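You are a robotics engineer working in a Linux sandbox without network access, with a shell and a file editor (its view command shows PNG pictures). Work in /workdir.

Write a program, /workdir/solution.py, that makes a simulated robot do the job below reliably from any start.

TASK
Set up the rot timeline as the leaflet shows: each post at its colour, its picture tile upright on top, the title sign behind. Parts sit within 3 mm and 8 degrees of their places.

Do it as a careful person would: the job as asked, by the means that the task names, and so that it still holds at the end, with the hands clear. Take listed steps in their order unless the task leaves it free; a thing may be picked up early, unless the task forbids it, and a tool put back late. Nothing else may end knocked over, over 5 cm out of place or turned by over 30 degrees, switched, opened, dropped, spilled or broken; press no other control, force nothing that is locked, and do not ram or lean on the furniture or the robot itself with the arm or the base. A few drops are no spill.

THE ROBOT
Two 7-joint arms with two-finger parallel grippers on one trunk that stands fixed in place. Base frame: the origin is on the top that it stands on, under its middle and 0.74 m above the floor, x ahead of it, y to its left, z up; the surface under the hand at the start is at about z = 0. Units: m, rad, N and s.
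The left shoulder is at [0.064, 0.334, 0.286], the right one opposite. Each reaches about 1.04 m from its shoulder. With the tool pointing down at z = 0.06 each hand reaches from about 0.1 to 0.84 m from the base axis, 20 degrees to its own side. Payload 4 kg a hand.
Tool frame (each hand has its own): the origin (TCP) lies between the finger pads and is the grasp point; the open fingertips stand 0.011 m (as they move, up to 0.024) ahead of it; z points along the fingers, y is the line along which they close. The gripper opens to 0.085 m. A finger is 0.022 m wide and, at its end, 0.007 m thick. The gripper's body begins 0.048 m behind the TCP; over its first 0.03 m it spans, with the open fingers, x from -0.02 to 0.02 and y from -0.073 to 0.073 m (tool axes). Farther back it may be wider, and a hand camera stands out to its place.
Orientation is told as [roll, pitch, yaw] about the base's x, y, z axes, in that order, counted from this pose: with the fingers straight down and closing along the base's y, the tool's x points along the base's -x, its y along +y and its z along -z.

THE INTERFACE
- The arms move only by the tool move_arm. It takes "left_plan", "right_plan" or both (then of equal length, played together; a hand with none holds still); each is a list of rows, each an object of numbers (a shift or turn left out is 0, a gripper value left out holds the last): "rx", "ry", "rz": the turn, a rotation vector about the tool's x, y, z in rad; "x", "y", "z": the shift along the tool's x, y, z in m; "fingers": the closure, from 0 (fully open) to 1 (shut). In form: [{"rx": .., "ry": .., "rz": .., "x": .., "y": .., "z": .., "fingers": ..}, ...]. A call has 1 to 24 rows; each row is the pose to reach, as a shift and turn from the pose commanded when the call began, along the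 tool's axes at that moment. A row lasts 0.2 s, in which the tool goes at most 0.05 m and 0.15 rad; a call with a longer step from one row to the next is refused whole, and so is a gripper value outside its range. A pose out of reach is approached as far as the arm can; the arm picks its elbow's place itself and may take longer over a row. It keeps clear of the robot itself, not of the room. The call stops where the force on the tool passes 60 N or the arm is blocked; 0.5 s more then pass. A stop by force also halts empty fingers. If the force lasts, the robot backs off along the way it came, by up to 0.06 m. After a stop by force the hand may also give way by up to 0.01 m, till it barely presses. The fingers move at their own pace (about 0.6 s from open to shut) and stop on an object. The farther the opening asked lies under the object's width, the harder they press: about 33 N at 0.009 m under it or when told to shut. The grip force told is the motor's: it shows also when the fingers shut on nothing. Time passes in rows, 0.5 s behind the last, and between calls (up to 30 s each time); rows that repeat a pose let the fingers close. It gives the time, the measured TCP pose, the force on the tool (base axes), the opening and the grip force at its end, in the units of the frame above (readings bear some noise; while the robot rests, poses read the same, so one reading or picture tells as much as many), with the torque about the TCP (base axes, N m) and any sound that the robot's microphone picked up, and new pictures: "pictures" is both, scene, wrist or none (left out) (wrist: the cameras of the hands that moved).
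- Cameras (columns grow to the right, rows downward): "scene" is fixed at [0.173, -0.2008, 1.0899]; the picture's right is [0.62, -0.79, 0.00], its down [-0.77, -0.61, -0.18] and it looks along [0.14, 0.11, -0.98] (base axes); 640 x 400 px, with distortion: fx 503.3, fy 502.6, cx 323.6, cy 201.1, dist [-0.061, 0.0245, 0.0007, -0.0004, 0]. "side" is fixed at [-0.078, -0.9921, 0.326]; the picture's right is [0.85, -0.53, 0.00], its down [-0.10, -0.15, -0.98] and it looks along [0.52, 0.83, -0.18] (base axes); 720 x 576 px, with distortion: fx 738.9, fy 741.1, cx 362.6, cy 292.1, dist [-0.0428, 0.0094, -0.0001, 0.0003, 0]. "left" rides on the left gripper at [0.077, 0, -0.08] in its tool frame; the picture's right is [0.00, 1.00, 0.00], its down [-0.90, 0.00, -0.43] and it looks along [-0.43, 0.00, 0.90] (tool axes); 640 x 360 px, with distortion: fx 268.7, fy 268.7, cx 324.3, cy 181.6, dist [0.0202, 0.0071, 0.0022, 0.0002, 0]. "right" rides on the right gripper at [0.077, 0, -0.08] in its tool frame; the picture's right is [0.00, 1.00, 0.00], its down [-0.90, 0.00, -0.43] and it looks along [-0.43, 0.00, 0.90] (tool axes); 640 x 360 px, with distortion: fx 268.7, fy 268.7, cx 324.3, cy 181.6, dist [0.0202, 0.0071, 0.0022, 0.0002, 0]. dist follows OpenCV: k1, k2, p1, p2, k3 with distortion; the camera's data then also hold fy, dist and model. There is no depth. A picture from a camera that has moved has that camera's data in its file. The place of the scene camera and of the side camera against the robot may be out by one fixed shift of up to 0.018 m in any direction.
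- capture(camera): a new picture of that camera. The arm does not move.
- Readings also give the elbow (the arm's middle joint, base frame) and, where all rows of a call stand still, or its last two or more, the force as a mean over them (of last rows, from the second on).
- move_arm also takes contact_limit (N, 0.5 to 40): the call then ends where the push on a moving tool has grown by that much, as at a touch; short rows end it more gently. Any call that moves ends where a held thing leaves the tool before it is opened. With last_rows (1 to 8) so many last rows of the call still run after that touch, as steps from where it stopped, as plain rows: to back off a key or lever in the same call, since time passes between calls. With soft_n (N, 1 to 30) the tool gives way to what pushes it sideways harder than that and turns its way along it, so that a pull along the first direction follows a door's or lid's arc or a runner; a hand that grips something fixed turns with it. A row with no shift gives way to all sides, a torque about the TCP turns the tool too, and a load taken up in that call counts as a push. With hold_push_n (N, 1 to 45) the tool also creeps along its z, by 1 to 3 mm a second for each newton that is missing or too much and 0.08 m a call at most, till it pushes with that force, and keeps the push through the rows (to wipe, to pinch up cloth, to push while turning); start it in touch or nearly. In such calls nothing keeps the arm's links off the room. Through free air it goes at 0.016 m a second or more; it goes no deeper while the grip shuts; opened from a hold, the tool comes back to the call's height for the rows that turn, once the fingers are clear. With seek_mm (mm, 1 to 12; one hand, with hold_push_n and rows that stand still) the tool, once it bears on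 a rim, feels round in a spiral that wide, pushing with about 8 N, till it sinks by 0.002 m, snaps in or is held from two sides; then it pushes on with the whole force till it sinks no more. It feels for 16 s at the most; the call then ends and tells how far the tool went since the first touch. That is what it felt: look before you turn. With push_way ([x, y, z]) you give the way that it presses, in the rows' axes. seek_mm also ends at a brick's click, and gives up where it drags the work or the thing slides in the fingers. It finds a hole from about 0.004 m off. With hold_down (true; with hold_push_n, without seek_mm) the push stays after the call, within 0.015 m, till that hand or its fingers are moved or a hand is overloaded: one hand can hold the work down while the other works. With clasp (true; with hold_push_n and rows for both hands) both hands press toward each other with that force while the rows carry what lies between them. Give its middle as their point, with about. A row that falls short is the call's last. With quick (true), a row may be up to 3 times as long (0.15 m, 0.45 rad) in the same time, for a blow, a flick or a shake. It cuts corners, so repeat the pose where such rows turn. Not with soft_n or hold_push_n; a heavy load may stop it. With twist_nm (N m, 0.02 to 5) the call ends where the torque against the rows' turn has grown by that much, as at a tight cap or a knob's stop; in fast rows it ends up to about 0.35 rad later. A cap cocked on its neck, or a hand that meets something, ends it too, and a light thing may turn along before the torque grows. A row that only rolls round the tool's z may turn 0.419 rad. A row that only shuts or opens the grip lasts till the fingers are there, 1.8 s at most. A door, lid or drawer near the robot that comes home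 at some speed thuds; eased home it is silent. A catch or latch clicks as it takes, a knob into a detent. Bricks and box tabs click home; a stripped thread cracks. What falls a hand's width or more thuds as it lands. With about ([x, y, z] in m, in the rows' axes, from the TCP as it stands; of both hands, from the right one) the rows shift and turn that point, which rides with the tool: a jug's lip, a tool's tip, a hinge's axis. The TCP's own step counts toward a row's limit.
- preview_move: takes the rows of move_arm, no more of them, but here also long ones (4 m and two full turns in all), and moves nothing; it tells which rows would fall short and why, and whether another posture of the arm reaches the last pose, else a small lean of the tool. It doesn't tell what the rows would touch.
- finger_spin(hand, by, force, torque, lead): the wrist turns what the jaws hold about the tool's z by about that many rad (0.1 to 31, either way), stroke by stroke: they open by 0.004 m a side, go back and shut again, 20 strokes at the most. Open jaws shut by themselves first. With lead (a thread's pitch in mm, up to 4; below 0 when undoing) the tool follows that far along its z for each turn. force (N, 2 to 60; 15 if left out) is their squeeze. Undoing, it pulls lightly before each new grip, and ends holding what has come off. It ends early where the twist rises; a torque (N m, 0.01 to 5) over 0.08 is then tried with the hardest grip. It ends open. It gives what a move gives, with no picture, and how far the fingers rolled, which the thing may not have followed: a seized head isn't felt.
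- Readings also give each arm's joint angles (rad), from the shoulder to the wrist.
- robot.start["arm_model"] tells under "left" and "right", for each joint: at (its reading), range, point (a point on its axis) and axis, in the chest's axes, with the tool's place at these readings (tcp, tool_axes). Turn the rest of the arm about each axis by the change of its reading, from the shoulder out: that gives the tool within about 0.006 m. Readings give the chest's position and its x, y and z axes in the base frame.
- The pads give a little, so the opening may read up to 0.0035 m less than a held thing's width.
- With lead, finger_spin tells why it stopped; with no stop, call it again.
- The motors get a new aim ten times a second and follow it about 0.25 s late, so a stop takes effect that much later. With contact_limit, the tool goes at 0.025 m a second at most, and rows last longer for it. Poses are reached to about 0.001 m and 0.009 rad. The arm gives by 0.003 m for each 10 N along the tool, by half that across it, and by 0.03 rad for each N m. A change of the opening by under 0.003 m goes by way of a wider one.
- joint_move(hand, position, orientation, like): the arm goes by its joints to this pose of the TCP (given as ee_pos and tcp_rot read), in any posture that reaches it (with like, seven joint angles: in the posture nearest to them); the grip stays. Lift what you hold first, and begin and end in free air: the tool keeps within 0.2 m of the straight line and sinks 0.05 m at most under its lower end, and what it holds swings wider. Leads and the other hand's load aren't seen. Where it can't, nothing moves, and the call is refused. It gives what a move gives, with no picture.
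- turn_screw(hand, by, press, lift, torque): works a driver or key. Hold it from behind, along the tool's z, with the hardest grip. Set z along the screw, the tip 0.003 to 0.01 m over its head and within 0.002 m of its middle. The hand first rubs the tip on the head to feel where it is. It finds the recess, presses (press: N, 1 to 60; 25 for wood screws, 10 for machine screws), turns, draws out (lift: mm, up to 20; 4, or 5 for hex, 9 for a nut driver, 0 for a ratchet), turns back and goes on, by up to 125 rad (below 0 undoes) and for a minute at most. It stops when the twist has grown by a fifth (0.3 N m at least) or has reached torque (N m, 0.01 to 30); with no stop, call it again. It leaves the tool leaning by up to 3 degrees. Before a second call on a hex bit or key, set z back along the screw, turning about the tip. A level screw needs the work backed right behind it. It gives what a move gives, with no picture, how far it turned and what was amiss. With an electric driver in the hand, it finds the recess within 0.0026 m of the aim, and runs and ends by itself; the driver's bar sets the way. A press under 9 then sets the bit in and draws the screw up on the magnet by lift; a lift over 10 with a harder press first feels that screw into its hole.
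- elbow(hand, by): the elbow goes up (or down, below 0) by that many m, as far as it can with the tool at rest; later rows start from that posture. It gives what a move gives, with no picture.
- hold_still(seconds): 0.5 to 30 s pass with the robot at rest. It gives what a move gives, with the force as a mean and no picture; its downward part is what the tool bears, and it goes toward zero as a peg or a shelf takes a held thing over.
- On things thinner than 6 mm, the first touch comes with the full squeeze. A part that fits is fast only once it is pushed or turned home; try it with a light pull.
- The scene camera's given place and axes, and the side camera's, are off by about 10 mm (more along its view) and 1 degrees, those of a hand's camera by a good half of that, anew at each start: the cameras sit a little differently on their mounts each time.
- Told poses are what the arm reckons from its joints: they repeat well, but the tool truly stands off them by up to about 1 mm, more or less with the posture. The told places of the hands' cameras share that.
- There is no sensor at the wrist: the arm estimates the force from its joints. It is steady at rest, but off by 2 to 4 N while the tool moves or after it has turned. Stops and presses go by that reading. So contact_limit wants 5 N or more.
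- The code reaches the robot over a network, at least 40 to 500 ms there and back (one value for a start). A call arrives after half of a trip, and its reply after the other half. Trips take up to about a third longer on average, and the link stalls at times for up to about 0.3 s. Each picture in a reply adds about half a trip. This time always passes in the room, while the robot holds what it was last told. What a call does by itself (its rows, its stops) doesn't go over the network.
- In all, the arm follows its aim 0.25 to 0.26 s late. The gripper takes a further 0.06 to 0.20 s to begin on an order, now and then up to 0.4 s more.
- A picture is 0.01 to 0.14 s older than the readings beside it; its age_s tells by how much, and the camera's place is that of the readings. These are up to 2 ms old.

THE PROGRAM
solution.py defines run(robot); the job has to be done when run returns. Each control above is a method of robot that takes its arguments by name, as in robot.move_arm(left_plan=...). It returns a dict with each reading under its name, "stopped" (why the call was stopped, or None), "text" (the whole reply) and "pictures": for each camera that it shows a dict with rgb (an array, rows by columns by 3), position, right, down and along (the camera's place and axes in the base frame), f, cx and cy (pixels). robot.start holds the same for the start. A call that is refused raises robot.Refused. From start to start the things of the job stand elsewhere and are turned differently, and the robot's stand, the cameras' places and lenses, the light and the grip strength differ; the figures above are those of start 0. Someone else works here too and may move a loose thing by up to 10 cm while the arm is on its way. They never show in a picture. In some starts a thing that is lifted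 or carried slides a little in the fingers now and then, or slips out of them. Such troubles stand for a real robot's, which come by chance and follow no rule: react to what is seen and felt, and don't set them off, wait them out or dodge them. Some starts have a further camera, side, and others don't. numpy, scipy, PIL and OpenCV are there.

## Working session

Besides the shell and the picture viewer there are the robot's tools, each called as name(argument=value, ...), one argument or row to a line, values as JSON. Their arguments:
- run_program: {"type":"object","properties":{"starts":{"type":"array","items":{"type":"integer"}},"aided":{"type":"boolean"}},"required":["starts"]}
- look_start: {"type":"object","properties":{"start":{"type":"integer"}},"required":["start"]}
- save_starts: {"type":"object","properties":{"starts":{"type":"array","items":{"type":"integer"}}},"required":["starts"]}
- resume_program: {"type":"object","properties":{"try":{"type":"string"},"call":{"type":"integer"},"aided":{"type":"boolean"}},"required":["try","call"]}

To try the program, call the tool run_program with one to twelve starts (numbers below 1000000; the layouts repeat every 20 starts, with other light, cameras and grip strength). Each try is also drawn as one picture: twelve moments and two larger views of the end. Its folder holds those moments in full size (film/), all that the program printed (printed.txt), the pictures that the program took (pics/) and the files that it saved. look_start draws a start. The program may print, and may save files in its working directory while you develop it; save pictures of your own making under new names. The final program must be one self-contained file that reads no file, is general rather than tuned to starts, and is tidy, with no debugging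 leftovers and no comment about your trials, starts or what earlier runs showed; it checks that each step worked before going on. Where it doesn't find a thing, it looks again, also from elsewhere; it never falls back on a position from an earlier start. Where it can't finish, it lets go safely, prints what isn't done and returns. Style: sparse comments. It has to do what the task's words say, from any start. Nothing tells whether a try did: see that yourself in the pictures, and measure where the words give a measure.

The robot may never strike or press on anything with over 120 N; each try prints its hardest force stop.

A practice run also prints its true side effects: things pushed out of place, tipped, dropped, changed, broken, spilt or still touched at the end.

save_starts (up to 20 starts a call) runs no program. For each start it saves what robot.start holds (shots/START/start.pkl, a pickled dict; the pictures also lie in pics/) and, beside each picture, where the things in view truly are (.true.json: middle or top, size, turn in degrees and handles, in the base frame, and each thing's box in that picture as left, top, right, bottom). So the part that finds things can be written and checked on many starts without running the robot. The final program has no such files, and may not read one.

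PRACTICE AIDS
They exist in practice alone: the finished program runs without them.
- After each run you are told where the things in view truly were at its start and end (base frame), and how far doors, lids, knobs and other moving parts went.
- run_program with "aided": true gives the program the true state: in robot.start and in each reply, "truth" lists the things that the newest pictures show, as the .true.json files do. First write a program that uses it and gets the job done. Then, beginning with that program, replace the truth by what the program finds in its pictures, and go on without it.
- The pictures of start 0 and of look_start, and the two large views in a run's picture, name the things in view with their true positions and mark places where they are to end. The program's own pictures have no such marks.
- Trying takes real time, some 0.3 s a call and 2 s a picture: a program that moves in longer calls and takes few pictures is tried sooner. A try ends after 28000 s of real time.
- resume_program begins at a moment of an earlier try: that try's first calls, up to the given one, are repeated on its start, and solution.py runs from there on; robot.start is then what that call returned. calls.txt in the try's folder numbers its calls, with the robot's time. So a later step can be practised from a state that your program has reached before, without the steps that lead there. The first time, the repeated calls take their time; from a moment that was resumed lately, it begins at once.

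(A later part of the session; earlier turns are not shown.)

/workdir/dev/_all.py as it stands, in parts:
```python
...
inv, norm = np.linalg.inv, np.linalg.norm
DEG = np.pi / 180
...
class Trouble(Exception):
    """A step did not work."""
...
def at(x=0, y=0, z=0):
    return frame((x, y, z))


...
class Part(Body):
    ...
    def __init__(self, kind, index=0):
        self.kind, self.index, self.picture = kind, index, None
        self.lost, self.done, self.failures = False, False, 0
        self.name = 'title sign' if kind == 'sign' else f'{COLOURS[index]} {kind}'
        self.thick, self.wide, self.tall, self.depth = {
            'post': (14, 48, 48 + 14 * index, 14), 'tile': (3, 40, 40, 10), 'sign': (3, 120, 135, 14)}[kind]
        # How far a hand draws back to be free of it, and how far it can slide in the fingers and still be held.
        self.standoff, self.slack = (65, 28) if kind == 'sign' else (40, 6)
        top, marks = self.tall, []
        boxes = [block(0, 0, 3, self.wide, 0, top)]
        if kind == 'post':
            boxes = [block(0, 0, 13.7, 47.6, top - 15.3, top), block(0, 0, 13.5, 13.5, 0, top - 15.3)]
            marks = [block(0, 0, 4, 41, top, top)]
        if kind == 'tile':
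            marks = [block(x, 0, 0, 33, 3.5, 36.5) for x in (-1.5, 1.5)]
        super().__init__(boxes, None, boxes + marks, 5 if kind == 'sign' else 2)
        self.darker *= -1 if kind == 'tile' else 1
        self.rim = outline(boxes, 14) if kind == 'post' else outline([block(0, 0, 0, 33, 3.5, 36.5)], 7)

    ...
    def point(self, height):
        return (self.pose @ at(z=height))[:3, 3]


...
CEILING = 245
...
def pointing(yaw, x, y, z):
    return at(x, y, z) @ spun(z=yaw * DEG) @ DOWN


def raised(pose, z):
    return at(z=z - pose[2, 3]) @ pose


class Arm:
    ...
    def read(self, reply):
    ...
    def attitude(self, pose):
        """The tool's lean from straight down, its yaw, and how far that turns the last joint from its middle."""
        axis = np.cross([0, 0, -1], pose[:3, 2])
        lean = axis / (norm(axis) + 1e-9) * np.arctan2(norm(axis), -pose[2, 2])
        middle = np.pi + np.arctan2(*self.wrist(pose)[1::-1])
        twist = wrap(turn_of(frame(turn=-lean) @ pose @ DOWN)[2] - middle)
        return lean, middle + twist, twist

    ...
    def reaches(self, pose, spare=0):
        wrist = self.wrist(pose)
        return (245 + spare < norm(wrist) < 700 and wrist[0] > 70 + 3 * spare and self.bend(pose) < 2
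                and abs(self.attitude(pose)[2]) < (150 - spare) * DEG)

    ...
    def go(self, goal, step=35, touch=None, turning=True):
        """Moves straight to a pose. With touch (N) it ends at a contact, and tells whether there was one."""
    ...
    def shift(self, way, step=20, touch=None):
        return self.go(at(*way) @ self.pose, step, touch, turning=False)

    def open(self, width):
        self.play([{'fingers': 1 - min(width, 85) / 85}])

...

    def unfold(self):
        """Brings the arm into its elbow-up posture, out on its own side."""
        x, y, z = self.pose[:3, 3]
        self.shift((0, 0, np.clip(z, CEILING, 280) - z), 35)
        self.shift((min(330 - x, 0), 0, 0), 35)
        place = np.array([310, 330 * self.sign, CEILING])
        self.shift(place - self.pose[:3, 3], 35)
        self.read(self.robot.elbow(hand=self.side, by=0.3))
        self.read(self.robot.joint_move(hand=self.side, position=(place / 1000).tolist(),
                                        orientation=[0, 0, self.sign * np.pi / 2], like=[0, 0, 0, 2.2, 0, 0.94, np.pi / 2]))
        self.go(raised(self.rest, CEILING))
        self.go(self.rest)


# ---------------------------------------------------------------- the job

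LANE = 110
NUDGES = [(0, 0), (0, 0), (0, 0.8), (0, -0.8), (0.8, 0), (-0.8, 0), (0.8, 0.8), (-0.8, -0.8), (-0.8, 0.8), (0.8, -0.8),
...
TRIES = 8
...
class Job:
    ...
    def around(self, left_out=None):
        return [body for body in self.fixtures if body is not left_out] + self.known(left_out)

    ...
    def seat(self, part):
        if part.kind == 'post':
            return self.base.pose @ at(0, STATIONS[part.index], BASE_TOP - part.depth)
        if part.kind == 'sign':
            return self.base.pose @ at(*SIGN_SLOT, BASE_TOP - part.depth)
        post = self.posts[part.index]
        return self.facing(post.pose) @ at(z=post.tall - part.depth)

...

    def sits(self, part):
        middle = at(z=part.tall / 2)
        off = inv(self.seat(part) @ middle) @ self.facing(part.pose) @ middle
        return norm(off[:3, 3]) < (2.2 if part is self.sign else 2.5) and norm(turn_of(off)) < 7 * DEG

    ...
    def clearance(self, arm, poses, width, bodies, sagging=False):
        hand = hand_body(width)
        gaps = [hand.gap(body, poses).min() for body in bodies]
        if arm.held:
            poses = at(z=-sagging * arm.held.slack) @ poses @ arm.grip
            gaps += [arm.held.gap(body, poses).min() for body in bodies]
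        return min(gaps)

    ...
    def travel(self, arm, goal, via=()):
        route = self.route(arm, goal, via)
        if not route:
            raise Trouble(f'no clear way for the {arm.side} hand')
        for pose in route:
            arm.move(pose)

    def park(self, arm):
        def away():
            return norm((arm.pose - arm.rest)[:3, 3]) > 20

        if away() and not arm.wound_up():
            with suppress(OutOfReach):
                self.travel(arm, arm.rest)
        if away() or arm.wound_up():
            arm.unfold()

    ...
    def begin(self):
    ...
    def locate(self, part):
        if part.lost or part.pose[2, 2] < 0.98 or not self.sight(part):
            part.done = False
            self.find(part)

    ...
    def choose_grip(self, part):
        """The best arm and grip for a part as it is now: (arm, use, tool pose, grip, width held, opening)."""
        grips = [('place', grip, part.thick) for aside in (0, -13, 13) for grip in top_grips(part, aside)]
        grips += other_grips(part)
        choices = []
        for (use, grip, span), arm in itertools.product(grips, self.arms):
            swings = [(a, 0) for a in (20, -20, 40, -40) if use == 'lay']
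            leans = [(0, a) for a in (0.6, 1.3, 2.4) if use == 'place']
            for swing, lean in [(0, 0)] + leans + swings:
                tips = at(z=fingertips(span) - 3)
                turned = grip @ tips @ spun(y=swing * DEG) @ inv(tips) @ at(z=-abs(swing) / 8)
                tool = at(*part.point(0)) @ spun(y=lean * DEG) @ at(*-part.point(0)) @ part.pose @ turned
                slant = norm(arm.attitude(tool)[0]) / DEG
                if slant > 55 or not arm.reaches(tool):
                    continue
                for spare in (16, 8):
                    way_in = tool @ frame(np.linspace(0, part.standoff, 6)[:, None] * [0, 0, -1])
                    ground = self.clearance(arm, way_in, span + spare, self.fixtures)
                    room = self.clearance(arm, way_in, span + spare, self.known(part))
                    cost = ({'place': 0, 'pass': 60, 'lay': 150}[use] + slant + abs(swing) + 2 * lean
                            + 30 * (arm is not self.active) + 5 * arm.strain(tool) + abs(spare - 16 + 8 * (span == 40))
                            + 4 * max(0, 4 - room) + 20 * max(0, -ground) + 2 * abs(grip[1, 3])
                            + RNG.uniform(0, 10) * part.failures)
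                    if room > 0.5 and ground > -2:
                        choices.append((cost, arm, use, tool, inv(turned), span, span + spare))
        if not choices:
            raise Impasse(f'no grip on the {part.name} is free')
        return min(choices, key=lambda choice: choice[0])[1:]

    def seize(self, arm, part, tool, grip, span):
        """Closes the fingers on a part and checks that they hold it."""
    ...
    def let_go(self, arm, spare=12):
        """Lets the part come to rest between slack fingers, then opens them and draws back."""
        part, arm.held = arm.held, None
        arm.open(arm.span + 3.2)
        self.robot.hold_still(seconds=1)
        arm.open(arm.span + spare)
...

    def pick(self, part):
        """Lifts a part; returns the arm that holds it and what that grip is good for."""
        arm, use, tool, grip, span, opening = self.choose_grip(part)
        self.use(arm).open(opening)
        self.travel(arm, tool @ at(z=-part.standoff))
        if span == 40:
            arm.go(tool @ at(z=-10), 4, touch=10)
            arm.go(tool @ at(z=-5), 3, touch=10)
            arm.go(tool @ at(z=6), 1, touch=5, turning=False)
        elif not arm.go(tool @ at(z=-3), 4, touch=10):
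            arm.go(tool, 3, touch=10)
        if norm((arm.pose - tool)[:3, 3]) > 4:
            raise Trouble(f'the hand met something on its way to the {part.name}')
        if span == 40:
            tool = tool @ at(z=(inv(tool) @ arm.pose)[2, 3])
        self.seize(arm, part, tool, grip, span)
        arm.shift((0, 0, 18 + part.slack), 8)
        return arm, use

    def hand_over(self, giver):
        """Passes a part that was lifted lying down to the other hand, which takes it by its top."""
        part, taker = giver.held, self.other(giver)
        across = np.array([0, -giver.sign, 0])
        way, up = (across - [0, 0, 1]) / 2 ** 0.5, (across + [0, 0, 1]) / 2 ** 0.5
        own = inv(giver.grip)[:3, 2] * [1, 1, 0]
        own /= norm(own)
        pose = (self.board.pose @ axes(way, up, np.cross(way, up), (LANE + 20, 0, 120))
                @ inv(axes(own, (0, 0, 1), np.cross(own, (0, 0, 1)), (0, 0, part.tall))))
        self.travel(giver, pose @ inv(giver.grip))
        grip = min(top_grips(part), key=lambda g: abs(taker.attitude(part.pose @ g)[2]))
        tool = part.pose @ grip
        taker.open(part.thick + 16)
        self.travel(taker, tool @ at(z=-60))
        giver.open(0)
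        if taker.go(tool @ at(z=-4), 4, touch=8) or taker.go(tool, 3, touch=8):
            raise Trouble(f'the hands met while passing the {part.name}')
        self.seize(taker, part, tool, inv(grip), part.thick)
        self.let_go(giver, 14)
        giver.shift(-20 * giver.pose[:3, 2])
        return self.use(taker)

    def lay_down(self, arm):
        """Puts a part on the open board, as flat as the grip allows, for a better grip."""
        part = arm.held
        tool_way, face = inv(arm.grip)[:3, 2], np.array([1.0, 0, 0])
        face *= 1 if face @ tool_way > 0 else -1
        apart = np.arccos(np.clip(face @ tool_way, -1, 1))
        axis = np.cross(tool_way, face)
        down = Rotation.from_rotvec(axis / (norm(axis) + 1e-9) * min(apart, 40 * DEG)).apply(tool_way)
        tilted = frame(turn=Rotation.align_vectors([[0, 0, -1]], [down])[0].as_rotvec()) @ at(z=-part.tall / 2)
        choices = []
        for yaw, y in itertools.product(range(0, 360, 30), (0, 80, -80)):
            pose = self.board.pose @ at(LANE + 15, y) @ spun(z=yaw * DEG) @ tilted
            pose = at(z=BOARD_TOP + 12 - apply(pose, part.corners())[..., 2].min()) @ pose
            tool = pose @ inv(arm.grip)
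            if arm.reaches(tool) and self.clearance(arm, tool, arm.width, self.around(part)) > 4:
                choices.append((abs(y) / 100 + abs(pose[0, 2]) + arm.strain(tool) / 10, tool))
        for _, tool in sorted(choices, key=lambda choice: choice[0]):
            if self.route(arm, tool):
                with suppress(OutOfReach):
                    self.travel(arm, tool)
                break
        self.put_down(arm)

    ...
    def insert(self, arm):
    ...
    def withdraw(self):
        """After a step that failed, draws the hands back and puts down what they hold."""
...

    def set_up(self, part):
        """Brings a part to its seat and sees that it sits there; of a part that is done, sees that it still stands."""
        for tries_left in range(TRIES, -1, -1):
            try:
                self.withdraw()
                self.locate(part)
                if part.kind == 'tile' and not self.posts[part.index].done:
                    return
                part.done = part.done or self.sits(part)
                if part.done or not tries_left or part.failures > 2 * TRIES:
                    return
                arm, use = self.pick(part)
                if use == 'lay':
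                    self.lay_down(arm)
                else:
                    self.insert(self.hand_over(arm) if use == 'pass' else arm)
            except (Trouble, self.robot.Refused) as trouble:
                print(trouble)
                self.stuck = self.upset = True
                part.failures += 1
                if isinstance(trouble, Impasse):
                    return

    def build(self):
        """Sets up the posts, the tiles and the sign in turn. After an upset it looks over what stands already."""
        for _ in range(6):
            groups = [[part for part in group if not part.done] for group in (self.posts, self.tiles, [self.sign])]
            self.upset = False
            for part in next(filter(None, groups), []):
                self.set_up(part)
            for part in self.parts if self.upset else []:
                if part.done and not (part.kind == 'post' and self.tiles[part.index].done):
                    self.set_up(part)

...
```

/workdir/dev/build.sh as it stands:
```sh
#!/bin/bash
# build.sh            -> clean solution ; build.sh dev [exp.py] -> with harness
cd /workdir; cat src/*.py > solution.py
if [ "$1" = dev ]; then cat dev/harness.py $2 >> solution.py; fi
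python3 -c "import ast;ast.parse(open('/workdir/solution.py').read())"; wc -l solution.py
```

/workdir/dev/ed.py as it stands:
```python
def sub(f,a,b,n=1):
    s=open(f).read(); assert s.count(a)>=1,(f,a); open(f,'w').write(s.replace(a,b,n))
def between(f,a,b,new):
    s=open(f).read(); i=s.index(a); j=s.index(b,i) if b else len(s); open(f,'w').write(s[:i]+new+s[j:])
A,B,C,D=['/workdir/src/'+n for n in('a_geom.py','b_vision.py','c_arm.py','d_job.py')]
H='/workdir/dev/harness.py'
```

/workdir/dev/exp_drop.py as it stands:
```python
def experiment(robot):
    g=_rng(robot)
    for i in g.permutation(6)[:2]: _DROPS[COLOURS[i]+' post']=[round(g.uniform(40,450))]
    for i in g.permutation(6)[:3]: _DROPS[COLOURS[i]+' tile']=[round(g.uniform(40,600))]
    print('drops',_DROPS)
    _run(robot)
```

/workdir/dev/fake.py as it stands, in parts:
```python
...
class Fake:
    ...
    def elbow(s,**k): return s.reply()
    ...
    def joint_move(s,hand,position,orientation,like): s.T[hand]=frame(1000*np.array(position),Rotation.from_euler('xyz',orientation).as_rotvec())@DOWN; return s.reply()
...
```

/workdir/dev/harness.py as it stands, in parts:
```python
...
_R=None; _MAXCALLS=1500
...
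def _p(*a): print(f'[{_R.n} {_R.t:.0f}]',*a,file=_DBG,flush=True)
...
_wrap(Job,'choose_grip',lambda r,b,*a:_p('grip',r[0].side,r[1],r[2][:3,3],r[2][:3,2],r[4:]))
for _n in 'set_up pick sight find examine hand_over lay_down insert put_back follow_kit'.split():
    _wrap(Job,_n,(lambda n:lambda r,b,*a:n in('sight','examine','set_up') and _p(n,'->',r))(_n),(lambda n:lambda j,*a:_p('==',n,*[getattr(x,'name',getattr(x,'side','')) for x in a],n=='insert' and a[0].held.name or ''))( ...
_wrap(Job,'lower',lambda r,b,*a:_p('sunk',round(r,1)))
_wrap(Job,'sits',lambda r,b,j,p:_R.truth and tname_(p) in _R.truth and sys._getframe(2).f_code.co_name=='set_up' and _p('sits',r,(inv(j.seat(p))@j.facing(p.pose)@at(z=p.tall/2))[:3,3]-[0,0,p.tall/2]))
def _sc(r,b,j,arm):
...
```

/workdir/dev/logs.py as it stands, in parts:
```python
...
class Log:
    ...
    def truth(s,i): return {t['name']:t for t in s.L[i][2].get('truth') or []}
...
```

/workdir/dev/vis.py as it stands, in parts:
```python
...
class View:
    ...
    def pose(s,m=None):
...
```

```bash
cd /workdir/dev && python3 - <<'EOF'
from ed import *
between(C,"    def unfold(self):",None,'''    def unfold(self):
        """Brings the arm into its elbow-up posture, out on its own side."""
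        x, y, z = self.pose[:3, 3]
        self.go(pointing(self.attitude(self.pose)[1] / DEG, x, y, np.clip(z, CEILING, 280)))
        self.shift((min(330 - x, 0), 0, 0), 35)
        for out in (330, 350, 330, 370, 330, 350):
            place = np.array([310, out * self.sign, CEILING])
            self.shift(place - self.pose[:3, 3], 35)
            self.read(self.robot.elbow(hand=self.side, by=0.3))
            with suppress(self.robot.Refused):
                self.read(self.robot.joint_move(
                    hand=self.side, position=(place / 1000).tolist(), orientation=[0, 0, self.sign * np.pi / 2],
                    like=[0, 0, 0, 2.2, 0, 0.94, np.pi / 2]))
                break
        self.go(raised(self.rest, CEILING))
        self.go(self.rest)
''')
sub(D,"""            with suppress(OutOfReach):
                self.travel(arm, arm.rest)""","""            with suppress(Trouble):
                self.travel(arm, arm.rest)""")
sub(D,"""    def sits(self, part):""","""    def sits(self, part, within):""")
sub(D,"(2.2 if part is self.sign else 2.5)","within")
sub(D,"""                if slant > 55 or not arm.reaches(tool):
""","""                if slant > 55 or not (arm.reaches(tool) and arm.reaches(tool @ at(z=-part.standoff))):
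""")
sub(D,"if room > 0.5 and ground > -2:","if room > (0.5 if use == 'place' or part.put_off else 4) and ground > -2:")
sub(A,"self.lost, self.done, self.failures = False, False, 0","self.lost, self.done, self.put_off, self.failures = False, False, False, 0")
between(D,"    def pick(self, part):","    def hand_over(",'''    def grasp(self, part):
        """Takes hold of a part; returns the arm that holds it and what that grip is good for."""
        arm, use, tool, grip, span, opening = self.choose_grip(part)
        by_edges = part.kind == 'tile' and span == part.wide
        self.use(arm).open(opening)
        self.travel(arm, tool @ at(z=-part.standoff))
        for ahead, step in ((-10, 4), (-5, 3)) if by_edges else ((-3, 4), (0, 3)):
            if arm.go(tool @ at(z=ahead), step, touch=10):
                break
        else:
            if by_edges:
                arm.go(tool @ at(z=6), 1, touch=5, turning=False)
        if norm((arm.pose - tool)[:3, 3]) > 4:
            raise Trouble(f'the hand met something on its way to the {part.name}')
        if by_edges:
            tool = tool @ at(z=(inv(tool) @ arm.pose)[2, 3])
        self.seize(arm, part, tool, grip, span)
        return arm, use

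''')
sub(D,"""            if arm.reaches(tool) and self.clearance(arm, tool, arm.width, self.around(part)) > 4:
""","""            leaves = arm.reaches(raised(tool @ at(z=-part.standoff), 180))
            if leaves and arm.reaches(tool) and self.clearance(arm, tool, arm.width, self.around(part)) > 4:
""")
between(D,"    def set_up(self, part):","    def build(self):",'''    def bring(self, part):
        """Takes a part one step nearer to sitting in its seat."""
        seated = norm((part.pose - self.seat(part))[:3, 3]) < 2.5
        arm, use = self.grasp(part)
        if seated and use == 'place':
            arm.go(raised(self.seat(part), part.pose[2, 3]) @ inv(arm.grip), 1)
            self.let_go(arm)
            return
        arm.shift((0, 0, 18 + part.slack), 8)
        if use == 'lay':
            self.lay_down(arm)
        else:
            self.insert(self.hand_over(arm) if use == 'pass' else arm)

    def set_up(self, part):
        """Brings a part to its seat and sees that it sits there; of a part that is done, sees that it still stands."""
        for tries_left in range(TRIES, -1, -1):
            try:
                self.withdraw()
                self.locate(part)
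                if part.kind == 'tile' and not self.posts[part.index].done:
                    return
                # The tall sign can lean far in its slot, so it is worth setting straight more often.
                part.done = part.done or self.sits(part, 1.5 if part is self.sign and tries_left > 1 else 2.5)
                if part.done or not tries_left or part.failures > 2 * TRIES:
                    return
                self.bring(part)
            except (Trouble, self.robot.Refused) as trouble:
                print(trouble)
                self.stuck = self.upset = True
                part.failures += 1
                if isinstance(trouble, Impasse):
                    part.put_off = True
                    return

''')
sub(H,"'set_up pick sight","'set_up grasp sight")
sub(H,"lambda r,b,j,p:_R.truth","lambda r,b,j,p,w:_R.truth")
EOF
cat > exp_sign.py <<'EOF'
def experiment(robot):
    job=Job(robot); job.begin(); s=job.sign
    job.locate(s)
    for k in range(14):
        try:
            if k in (5,10): s.pose=at(z=3)@s.pose
            job.bring(s); job.locate(s)
            t=robot.truth['title sign']; _p('RESULT',k,np.array(t['centre'])*1000-job.seat(s)[:3,3],t['tilt'],'seen',(s.point(67.5)-job.seat(s)[:3,3]),round(s.pose[0,2]/DEG,1))
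        except Trouble as e: print(e); job.stuck=True; job.withdraw(); job.locate(s)
EOF
time python3 fake.py 4 "{'red post':[200],'orange tile':[100]}" 2>&1 | tail -5; cd ..; dev/build.sh dev dev/exp_sign.py
```

```text
the orange tile slipped out
no grip on the orange tile is free
the timeline is set up
cpu 186 calls 580 time 481
seed 4 [290.  90.] bad [] hits []
1371 solution.py
real	2m47.380s
user	3m1.655s
sys	0m4.860s
```

```bash
cd /workdir && ls runs | tail -4 && grep -n "def bring\|def grasp\|put_off\|def experiment" solution.py && python3 -c "import ast;ast.parse(open('solution.py').read());print('parses')"
```

```text
014_start43
014_start45
014_start47
014_start51
178:        self.lost, self.done, self.put_off, self.failures = False, False, False, 0
1023:                    if room > (0.5 if use == 'place' or part.put_off else 4) and ground > -2:
1047:    def grasp(self, part):
1210:    def bring(self, part):
1242:                    part.put_off = True
1363:def experiment(robot):
parses
```

run_program(
  starts=[45,18,43],
  aided=true,
)

```text
start 45: the program ran to its end; ended at 404 s after 309 calls; force stops 0; side effects: none; picture: runs/015_start45/film.png
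truly, at the start (base frame, m): green post middle [0.285, 0.235, 0.035], turned -90.0 degrees; apple core tile middle [0.365, -0.355, 0.034], turned -90.0 degrees; yellow post middle [0.285, 0.175, 0.042], turned -90.0 degrees; carton tile middle [0.285, -0.295, 0.034], turned -90.0 degrees; orange post middle [0.285, 0.295, 0.049], turned -90.0 degrees; shirt tile middle [0.365, -0.415, 0.034], turned -90.0 degrees; red post middle [0.365, 0.175, 0.056], turned -90.0 degrees; tin can tile middle [0.285, -0.355, 0.034], turned -90.0 degrees; purple post middle [0.365, 0.295, 0.063], turned -90.0 degrees; bottle tile middle [0.365, -0.295, 0.034], turned -90.0 degrees; blue post middle [0.365, 0.235, 0.07], turned -90.0 degrees; cracked cup tile middle [0.285, -0.415, 0.034], turned -90.0 degrees; title sign middle [0.437, -0.355, 0.08], turned -90.0 degrees; timeline leaflet middle [0.582, -0.122, 0.133], turned -88.0 degrees; timeline board middle [0.31, -0.06, 0.014], turned -90.0 degrees; timeline base middle [0.24, -0.06, 0.019], turned -90.0 degrees
truly, at the end (base frame, m): green post middle [0.285, 0.235, 0.035], turned -90.0 degrees; apple core tile middle [0.365, -0.355, 0.034], turned -90.0 degrees; yellow post middle [0.285, 0.175, 0.042], turned -90.0 degrees; carton tile middle [0.285, -0.295, 0.034], turned -90.0 degrees; orange post middle [0.285, 0.295, 0.049], turned -90.0 degrees; shirt tile middle [0.365, -0.415, 0.034], turned -90.0 degrees; red post middle [0.365, 0.175, 0.056], turned -90.0 degrees; tin can tile middle [0.285, -0.355, 0.034], turned -90.0 degrees; purple post middle [0.365, 0.295, 0.063], turned -90.0 degrees; bottle tile middle [0.365, -0.295, 0.034], turned -90.0 degrees; blue post middle [0.365, 0.235, 0.07], turned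 -90.0 degrees; cracked cup tile middle [0.285, -0.415, 0.034], turned -90.0 degrees; title sign middle [0.272, 0.045, 0.084], turned -90.0 degrees; orange t-shirt middle [0.254, 0.507, 0.03], its own corners (two of the hem, then the upper outer ends) [[0.286, 0.518, 0.009], [0.26, 0.525, 0.001], [0.196, 0.593, 0.001], [0.281, 0.407, 0.002]], the middle of its top edge [0.21, 0.49, 0.002], 22% lying open; timeline base middle [0.24, -0.06, 0.019], turned -90.0 degrees; timeline board middle [0.31, -0.06, 0.014], turned -90.0 degrees
cpu 14 calls 309 time 403.5

start 18: the program ran to its end; ended at 494 s after 303 calls; force stops 0; side effects: none; picture: runs/015_start18/film.png
truly, at the start (base frame, m): green post middle [0.335, 0.235, 0.035], turned -90.0 degrees; apple core tile middle [0.415, -0.355, 0.034], turned -90.0 degrees; yellow post middle [0.335, 0.175, 0.042], turned -90.0 degrees; carton tile middle [0.335, -0.295, 0.034], turned -90.0 degrees; orange post middle [0.335, 0.295, 0.049], turned -90.0 degrees; shirt tile middle [0.415, -0.415, 0.034], turned -90.0 degrees; red post middle [0.415, 0.175, 0.056], turned -90.0 degrees; tin can tile middle [0.335, -0.355, 0.034], turned -90.0 degrees; purple post middle [0.415, 0.295, 0.063], turned -90.0 degrees; bottle tile middle [0.415, -0.295, 0.034], turned -90.0 degrees; blue post middle [0.415, 0.235, 0.07], turned -90.0 degrees; cracked cup tile middle [0.335, -0.415, 0.034], turned -90.0 degrees; title sign middle [0.487, -0.355, 0.08], turned -90.0 degrees; timeline leaflet middle [0.625, -0.06, 0.133], turned -90.0 degrees; timeline board middle [0.36, -0.06, 0.014], turned -90.0 degrees; timeline base middle [0.29, -0.06, 0.019], turned -90.0 degrees
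truly, at the end (base frame, m): green post middle [0.335, 0.235, 0.035], turned -90.0 degrees; apple core tile middle [0.415, -0.355, 0.034], turned -90.0 degrees; yellow post middle [0.335, 0.175, 0.042], turned -90.0 degrees; carton tile middle [0.335, -0.295, 0.034], turned -90.0 degrees; orange post middle [0.335, 0.295, 0.049], turned -90.0 degrees; shirt tile middle [0.415, -0.415, 0.034], turned -90.0 degrees; red post middle [0.415, 0.175, 0.056], turned -90.0 degrees; tin can tile middle [0.335, -0.355, 0.034], turned -90.0 degrees; purple post middle [0.415, 0.295, 0.063], turned -90.0 degrees; bottle tile middle [0.415, -0.295, 0.034], turned -90.0 degrees; blue post middle [0.415, 0.235, 0.07], turned -90.0 degrees; cracked cup tile middle [0.335, -0.415, 0.034], turned -90.0 degrees; title sign middle [0.325, 0.046, 0.084], turned -90.0 degrees; orange t-shirt middle [0.304, 0.507, 0.03], its own corners (two of the hem, then the upper outer ends) [[0.336, 0.518, 0.009], [0.31, 0.525, 0.001], [0.246, 0.593, 0.001], [0.331, 0.407, 0.002]], the middle of its top edge [0.26, 0.49, 0.002], 22% lying open; timeline base middle [0.29, -0.06, 0.019], turned -90.0 degrees; timeline board middle [0.36, -0.06, 0.014], turned -90.0 degrees
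cpu 15 calls 303 time 493.1

start 43: the program ran to its end; ended at 483 s after 310 calls; force stops 0; side effects: none; picture: runs/015_start43/film.png
truly, at the start (base frame, m): green post middle [0.335, 0.385, 0.035], turned -90.0 degrees; apple core tile middle [0.415, -0.205, 0.034], turned -90.0 degrees; yellow post middle [0.335, 0.325, 0.042], turned -90.0 degrees; carton tile middle [0.335, -0.145, 0.034], turned -90.0 degrees; orange post middle [0.335, 0.445, 0.049], turned -90.0 degrees; shirt tile middle [0.415, -0.265, 0.034], turned -90.0 degrees; red post middle [0.415, 0.325, 0.056], turned -90.0 degrees; tin can tile middle [0.335, -0.205, 0.034], turned -90.0 degrees; purple post middle [0.415, 0.445, 0.063], turned -90.0 degrees; bottle tile middle [0.415, -0.145, 0.034], turned -90.0 degrees; blue post middle [0.415, 0.385, 0.07], turned -90.0 degrees; cracked cup tile middle [0.335, -0.265, 0.034], turned -90.0 degrees; title sign middle [0.487, -0.205, 0.08], turned -90.0 degrees; timeline leaflet middle [0.628, 0.074, 0.133], turned -90.0 degrees; timeline board middle [0.36, 0.09, 0.014], turned -90.0 degrees; timeline base middle [0.29, 0.09, 0.019], turned -90.0 degrees
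truly, at the end (base frame, m): green post middle [0.335, 0.385, 0.035], turned -90.0 degrees; apple core tile middle [0.415, -0.205, 0.034], turned -90.0 degrees; yellow post middle [0.335, 0.325, 0.042], turned -90.0 degrees; carton tile middle [0.335, -0.145, 0.034], turned -90.0 degrees; orange post middle [0.335, 0.445, 0.049], turned -90.0 degrees; shirt tile middle [0.415, -0.265, 0.034], turned -90.0 degrees; red post middle [0.415, 0.325, 0.056], turned -90.0 degrees; tin can tile middle [0.335, -0.205, 0.034], turned -90.0 degrees; purple post middle [0.415, 0.445, 0.063], turned -90.0 degrees; bottle tile middle [0.415, -0.145, 0.034], turned -90.0 degrees; blue post middle [0.415, 0.385, 0.07], turned -90.0 degrees; cracked cup tile middle [0.335, -0.265, 0.034], turned -90.0 degrees; title sign middle [0.321, 0.195, 0.084], turned -90.0 degrees; orange t-shirt middle [0.304, 0.657, 0.03], its own corners (two of the hem, then the upper outer ends) [[0.336, 0.668, 0.009], [0.31, 0.675, 0.001], [0.245, 0.743, 0.001], [0.331, 0.557, 0.002]], the middle of its top edge [0.26, 0.64, 0.002], 22% lying open; timeline base middle [0.29, 0.09, 0.019], turned -90.0 degrees; timeline board middle [0.36, 0.09, 0.014], turned -90.0 degrees
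cpu 14 calls 310 time 482.4
```

```bash
cd /workdir && for s in 45 18 43; do echo == $s; grep -hE "RESULT|sunk" runs/015_start$s/debug.txt | cut -c1-110; done; awk -F'[][ ]' '$2>=78 && $2<=112' runs/015_start45/debug.txt | cut -c1-150
```

```text
== 45
[70 107] sunk 2.9
[77 119] sunk 13.8
[86 128] RESULT 0 [-1.32 -0.55 67.84] 1 seen [-1.77 -0.14 67.08] -1.5
[102 147] RESULT 1 [ 1.68  0.45 67.84] 1 seen [ 1.39  0.2  66.36] 0.8
[118 166] RESULT 2 [-1.32 -0.55 67.84] 2 seen [-2.28  0.17 67.24] -2.0
[134 186] RESULT 3 [-1.32 -0.55 67.84] 1 seen [-1.61 -0.15 66.67] -1.6
[150 205] RESULT 4 [-1.32 -0.55 67.84] 1 seen [-1.84 -0.52 66.88] -1.7
[166 224] RESULT 5 [ 1.68 -0.55 67.84] 1 seen [ 1.13  0.32 67.57] 1.2
[182 243] RESULT 6 [-0.32 -0.55 67.84] 0 seen [-0.18  0.31 67.53] -0.1
[198 262] RESULT 7 [ 1.68 -0.55 67.84] 1 seen [ 1.04 -0.12 67.2 ] 1.0
[214 281] RESULT 8 [ 0.68 -0.55 67.84] 0 seen [-0.22  0.11 67.25] -0.1
[230 300] RESULT 9 [ 1.68 -0.55 67.84] 1 seen [ 1.23  0.39 67.6 ] 1.2
[245 322] sunk 4.1
[252 334] sunk 14.3
[261 343] RESULT 10 [-0.89  0.53 67.46] 1 seen [-1.56  0.24 66.97] -1.3
[277 363] RESULT 11 [-0.89  0.53 67.46] 1 seen [-1.66  0.38 66.95] -1.4
[293 383] RESULT 12 [ 0.11 -0.47 67.46] 0 seen [-0.02 -0.   66.86] -0.1
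[309 404] RESULT 13 [ 0.11 -0.47 67.46] 0 seen [-0.08 -0.3  66.31] -0.5
== 18
[70 141] sunk 14.1
[79 153] RESULT 0 [ 1.97 -0.64 67.99] 2 seen [ 2.09 -0.28 68.16] 1.6
[95 177] RESULT 1 [ 1.97  0.36 67.99] 1 seen [ 1.97  0.47 68.1 ] 1.4
[111 202] RESULT 2 [-0.03 -0.64 67.99] 0 seen [ 0.49 -0.63 68.36] -0.0
[127 226] RESULT 3 [-3.03 -0.64 66.99] 3 seen [-3.07  0.01 68.77] -2.9
[143 250] RESULT 4 [-0.03 -0.64 67.99] 0 seen [ 0.5  -0.12 68.12] -0.1
[158 276] sunk 13.2
[167 287] RESULT 5 [ 0.53 -0.81 67.98] 0 seen [ 0.25 -0.32 67.87] -0.1
[183 311] RESULT 6 [ 1.53 -0.81 67.98] 1 seen [ 1.51 -0.27 68.24] 1.1
[199 335] RESULT 7 [ 1.53 -0.81 67.98] 1 seen [ 1.67 -0.2  68.1 ] 1.3
[215 359] RESULT 8 [ 1.53 -0.81 67.98] 1 seen [ 1.82 -0.52 67.73] 1.4
[231 384] RESULT 9 [ 1.53 -0.81 67.98] 1 seen [ 1.63 -0.53 67.71] 1.2
[246 410] sunk 15.4
[255 421] RESULT 10 [ 0.71  0.19 67.62] 0 seen [ 0.59  0.21 67.99] 0.0
[271 445] RESULT 11 [-1.29 -0.81 67.62] 1 seen [-1.07  0.02 67.53] -1.1
[287 469] RESULT 12 [-2.29  0.19 67.62] 2 seen [-1.9   0.08 67.41] -1.8
[303 493] RESULT 13 [ 1.71  0.19 67.62] 1 seen [ 1.55  0.15 67.7 ] 1.2
== 43
[70 131] sunk 13.2
[79 142] RESULT 0 [ 0.45  0.98 67.7 ] 0 seen [ 0.36  0.02 67.4 ] 0.1
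[95 167] RESULT 1 [ 0.45  0.98 67.7 ] 0 seen [ 0.01  0.27 67.82] -0.2
[111 191] RESULT 2 [ 0.45  0.98 67.7 ] 0 seen [ 0.55 -0.31 67.7 ] -0.1
[127 214] RESULT 3 [-1.55  0.98 67.7 ] 2 seen [-1.66 -0.26 67.56] -1.8
[143 237] RESULT 4 [-1.55  0.98 67.7 ] 1 seen [-1.53  0.22 67.55] -1.2
[158 262] sunk 13.5
[167 273] RESULT 5 [ 0.47  1.12 67.64] 0 seen [ 0.43  0.41 67.58] -0.0
[183 296] RESULT 6 [-1.53  1.12 67.64] 1 seen [-1.33 -0.36 67.94] -1.3
[199 318] RESULT 7 [-0.53  1.12 67.64] 1 seen [-1.21  0.29 67.78] -1.2
[215 342] RESULT 8 [ 0.47  1.12 67.64] 0 seen [ 0.52  0.52 67.57] -0.0
[231 365] RESULT 9 [-1.53  1.12 67.64] 1 seen [-1.38 -0.35 67.7 ] -1.5
[246 388] sunk 1.3
[253 402] sunk 14.3
[262 413] RESULT 10 [-1.39  0.76 67.65] 2 seen [-1.76 -0.05 67.55] -1.6
[278 436] RESULT 11 [-1.39  0.76 67.65] 1 seen [-1.41 -0.08 67.77] -1.3
[294 459] RESULT 12 [-1.39  1.76 67.65] 1 seen [-1.67  0.2  67.56] -1.5
[310 482] RESULT 13 [-1.39  0.76 67.65] 1 seen [-1.56 -0.64 67.83] -1.1
[78 120]       open r 6.2 -> 5.9
[80 123]       open r 15 -> 15.2
[81 124]       go r [272.9  45.7 190.5] err [-0.8  0.2  0.8] [ 2.  0. -0.]  q [ 0.6  0.5 -0.6  1.7  0.3  1.   0.2] w 15.2
[81 124] == sight title sign 
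[82 125]       go r [272.1  45.9 241.2] err [ 0.   0.5 -0.7] [-2. -2.  0.]  q [ 0.6  0.4 -0.6  1.6  0.3  1.2  0.3] w 15.2
[83 126]       go r [332.4   5.2 241.2] err [ 0.8 -0.6  0.3] [-2.  1.  3.]  q [ 0.5  0.4 -0.6  1.6  0.3  1.2  0.4] w 15.2
[85 128]       go r [212.4   5.4 241.5] err [-1.   0.2 -0.7] [-2. -7. -6.]  q [ 0.6  0.3 -0.7  1.8  0.2  1.1  0.2] w 15.2
[86 128]    align title sign q 0.85 [ 0.14  0.47 -0.39] [-0.04 -1.66 -0.13] true d=[ 0.45 -0.41  0.76] yaw -90.0 tilt 1
[86 128]    rate [0.59]
[86 128] sight -> True
[86 128] RESULT 0 [-1.32 -0.55 67.84] 1 seen [-1.77 -0.14 67.08] -1.5
[86 128] == grasp title sign 
[86 128] grip right place [269.46  45.44 124.72] [ 0.03 -0.   -1.  ] (3, 19)
[87 129]       open r 19 -> 19.1
[88 130]       go r [267.7  45.5 241. ] err [ 0.1  0.9 -0.6] [-1.  0.  2.]  q [ 0.6  0.4 -0.6  1.6  0.3  1.2  0.2] w 19.1
[89 131]       go r [267.7  45.5 189.7] err [-0.2  0.4  0.2] [5. 0. 4.]  q [ 0.7  0.5 -0.6  1.7  0.3  1.   0.2] w 18.7
[90 135]       go r [269.4  45.4 127.7] err [-0.4 -0.5  0.2] [ 1. -2. -3.]  q [ 0.7  0.6 -0.5  1.8  0.4  0.8  0.1] w 19.1
[91 136]       go r [269.5  45.4 124.7] err [ 0.4 -0.2 -0. ] [ 1. -2. -3.]  q [ 0.7  0.6 -0.5  1.8  0.4  0.8  0.1] w 19.1
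[92 137]       open r 0 -> 2.9
[93 138]       go r [272.3  45.3 124.7] err [0.5 0.3 0.2] [-3.  0.  7.]  q [ 0.7  0.6 -0.5  1.8  0.4  0.9  0.2] w 2.9
[94 139]       open r 6.2 -> 5.5
[96 142]       open r 15 -> 14.7
[97 143]       go r [272.8  45.6 189.8] err [-0.5 -0.2  0.6] [ 0. -2. -2.]  q [ 0.6  0.5 -0.6  1.7  0.3  1.   0.2] w 14.7
[97 143] == sight title sign 
[98 144]       go r [272.3  45.4 240.9] err [ 0.6 -0.3 -0.1] [ 0. -0.  0.]  q [ 0.6  0.4 -0.6  1.6  0.3  1.2  0.3] w 14.7
[99 146]       go r [332.8   6.3 240.9] err [-0.4  0.2 -0.2] [0. 1. 1.]  q [ 0.5  0.4 -0.6  1.6  0.3  1.2  0.4] w 14.7
[101 147]       go r [212.8   6.4 240.9] err [-0.3 -0.1  0.2] [-0. -2.  1.]  q [ 0.6  0.3 -0.7  1.8  0.2  1.1  0.2] w 14.7
[102 147]    align title sign q 0.83 [ 0.09  0.11 -0.92] [ 0.04  0.75 -0.19] true d=[0.29 0.24 1.49] yaw -90.0 tilt 1
[102 147]    rate [0.55]
[102 147] sight -> True
[102 147] RESULT 1 [ 1.68  0.45 67.84] 1 seen [ 1.39  0.2  66.36] 0.8
[102 147] == grasp title sign 
[102 147] grip right place [274.26  45.88 124.01] [-0.01 -0.   -1.  ] (3, 19)
[103 148]       open r 19 -> 18.7
[104 150]       go r [275.1  46.1 240.9] err [-0.1  1.1 -0.8] [-1.  1. -2.]  q [ 0.6  0.4 -0.7  1.6  0.3  1.2  0.3] w 18.7
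[105 151]       go r [275.1  46.1 189. ] err [-0.6 -0.5  0.5] [-2. -1. -2.]  q [ 0.6  0.5 -0.6  1.7  0.3  1.   0.2] w 18.7
[106 154]       go r [274.3  45.9 127. ] err [ 0.3 -0.1  0.3] [ 6.  3. -2.]  q [ 0.7  0.6 -0.6  1.8  0.4  0.9  0.2] w 18.7
[107 155]       go r [274.3  45.9 124. ] err [-0.3 -0.1 -0.2] [-2. -1. -2.]  q [ 0.7  0.6 -0.6  1.8  0.4  0.9  0.2] w 18.7
[108 156]       open r 0 -> 2.9
[109 158]       go r [272.3  45.7 123.9] err [0.4 0.2 0.3] [-2.  4.  2.]  q [ 0.7  0.6 -0.6  1.8  0.4  0.9  0.2] w 2.9
[110 159]       open r 6.2 -> 5.5
[112 161]       open r 15 -> 14.3
```

```bash
cd /workdir/dev && python3 - <<'EOF'
from ed import *
sub(D,"""                part.done = part.done or self.sits(part, 1.5 if part is self.sign and tries_left > 1 else 2.5)
""","""                within = 1.9 if part is self.sign and tries_left > 1 else 2.5
                part.done = self.sits(part, within + 0.7 * part.done)
""")
sub(D,"""After an upset it looks over what stands already.\"\"\"""","""Looks over what stands after an upset and at the end.\"\"\"""")
sub(D,"""            self.upset = False
            for part in next(""","""            self.upset = sum(groups, []) == [self.sign]
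            for part in next(""")
EOF
cd ..; dev/build.sh dev dev/exp_drop.py
```

```text
1369 solution.py
```

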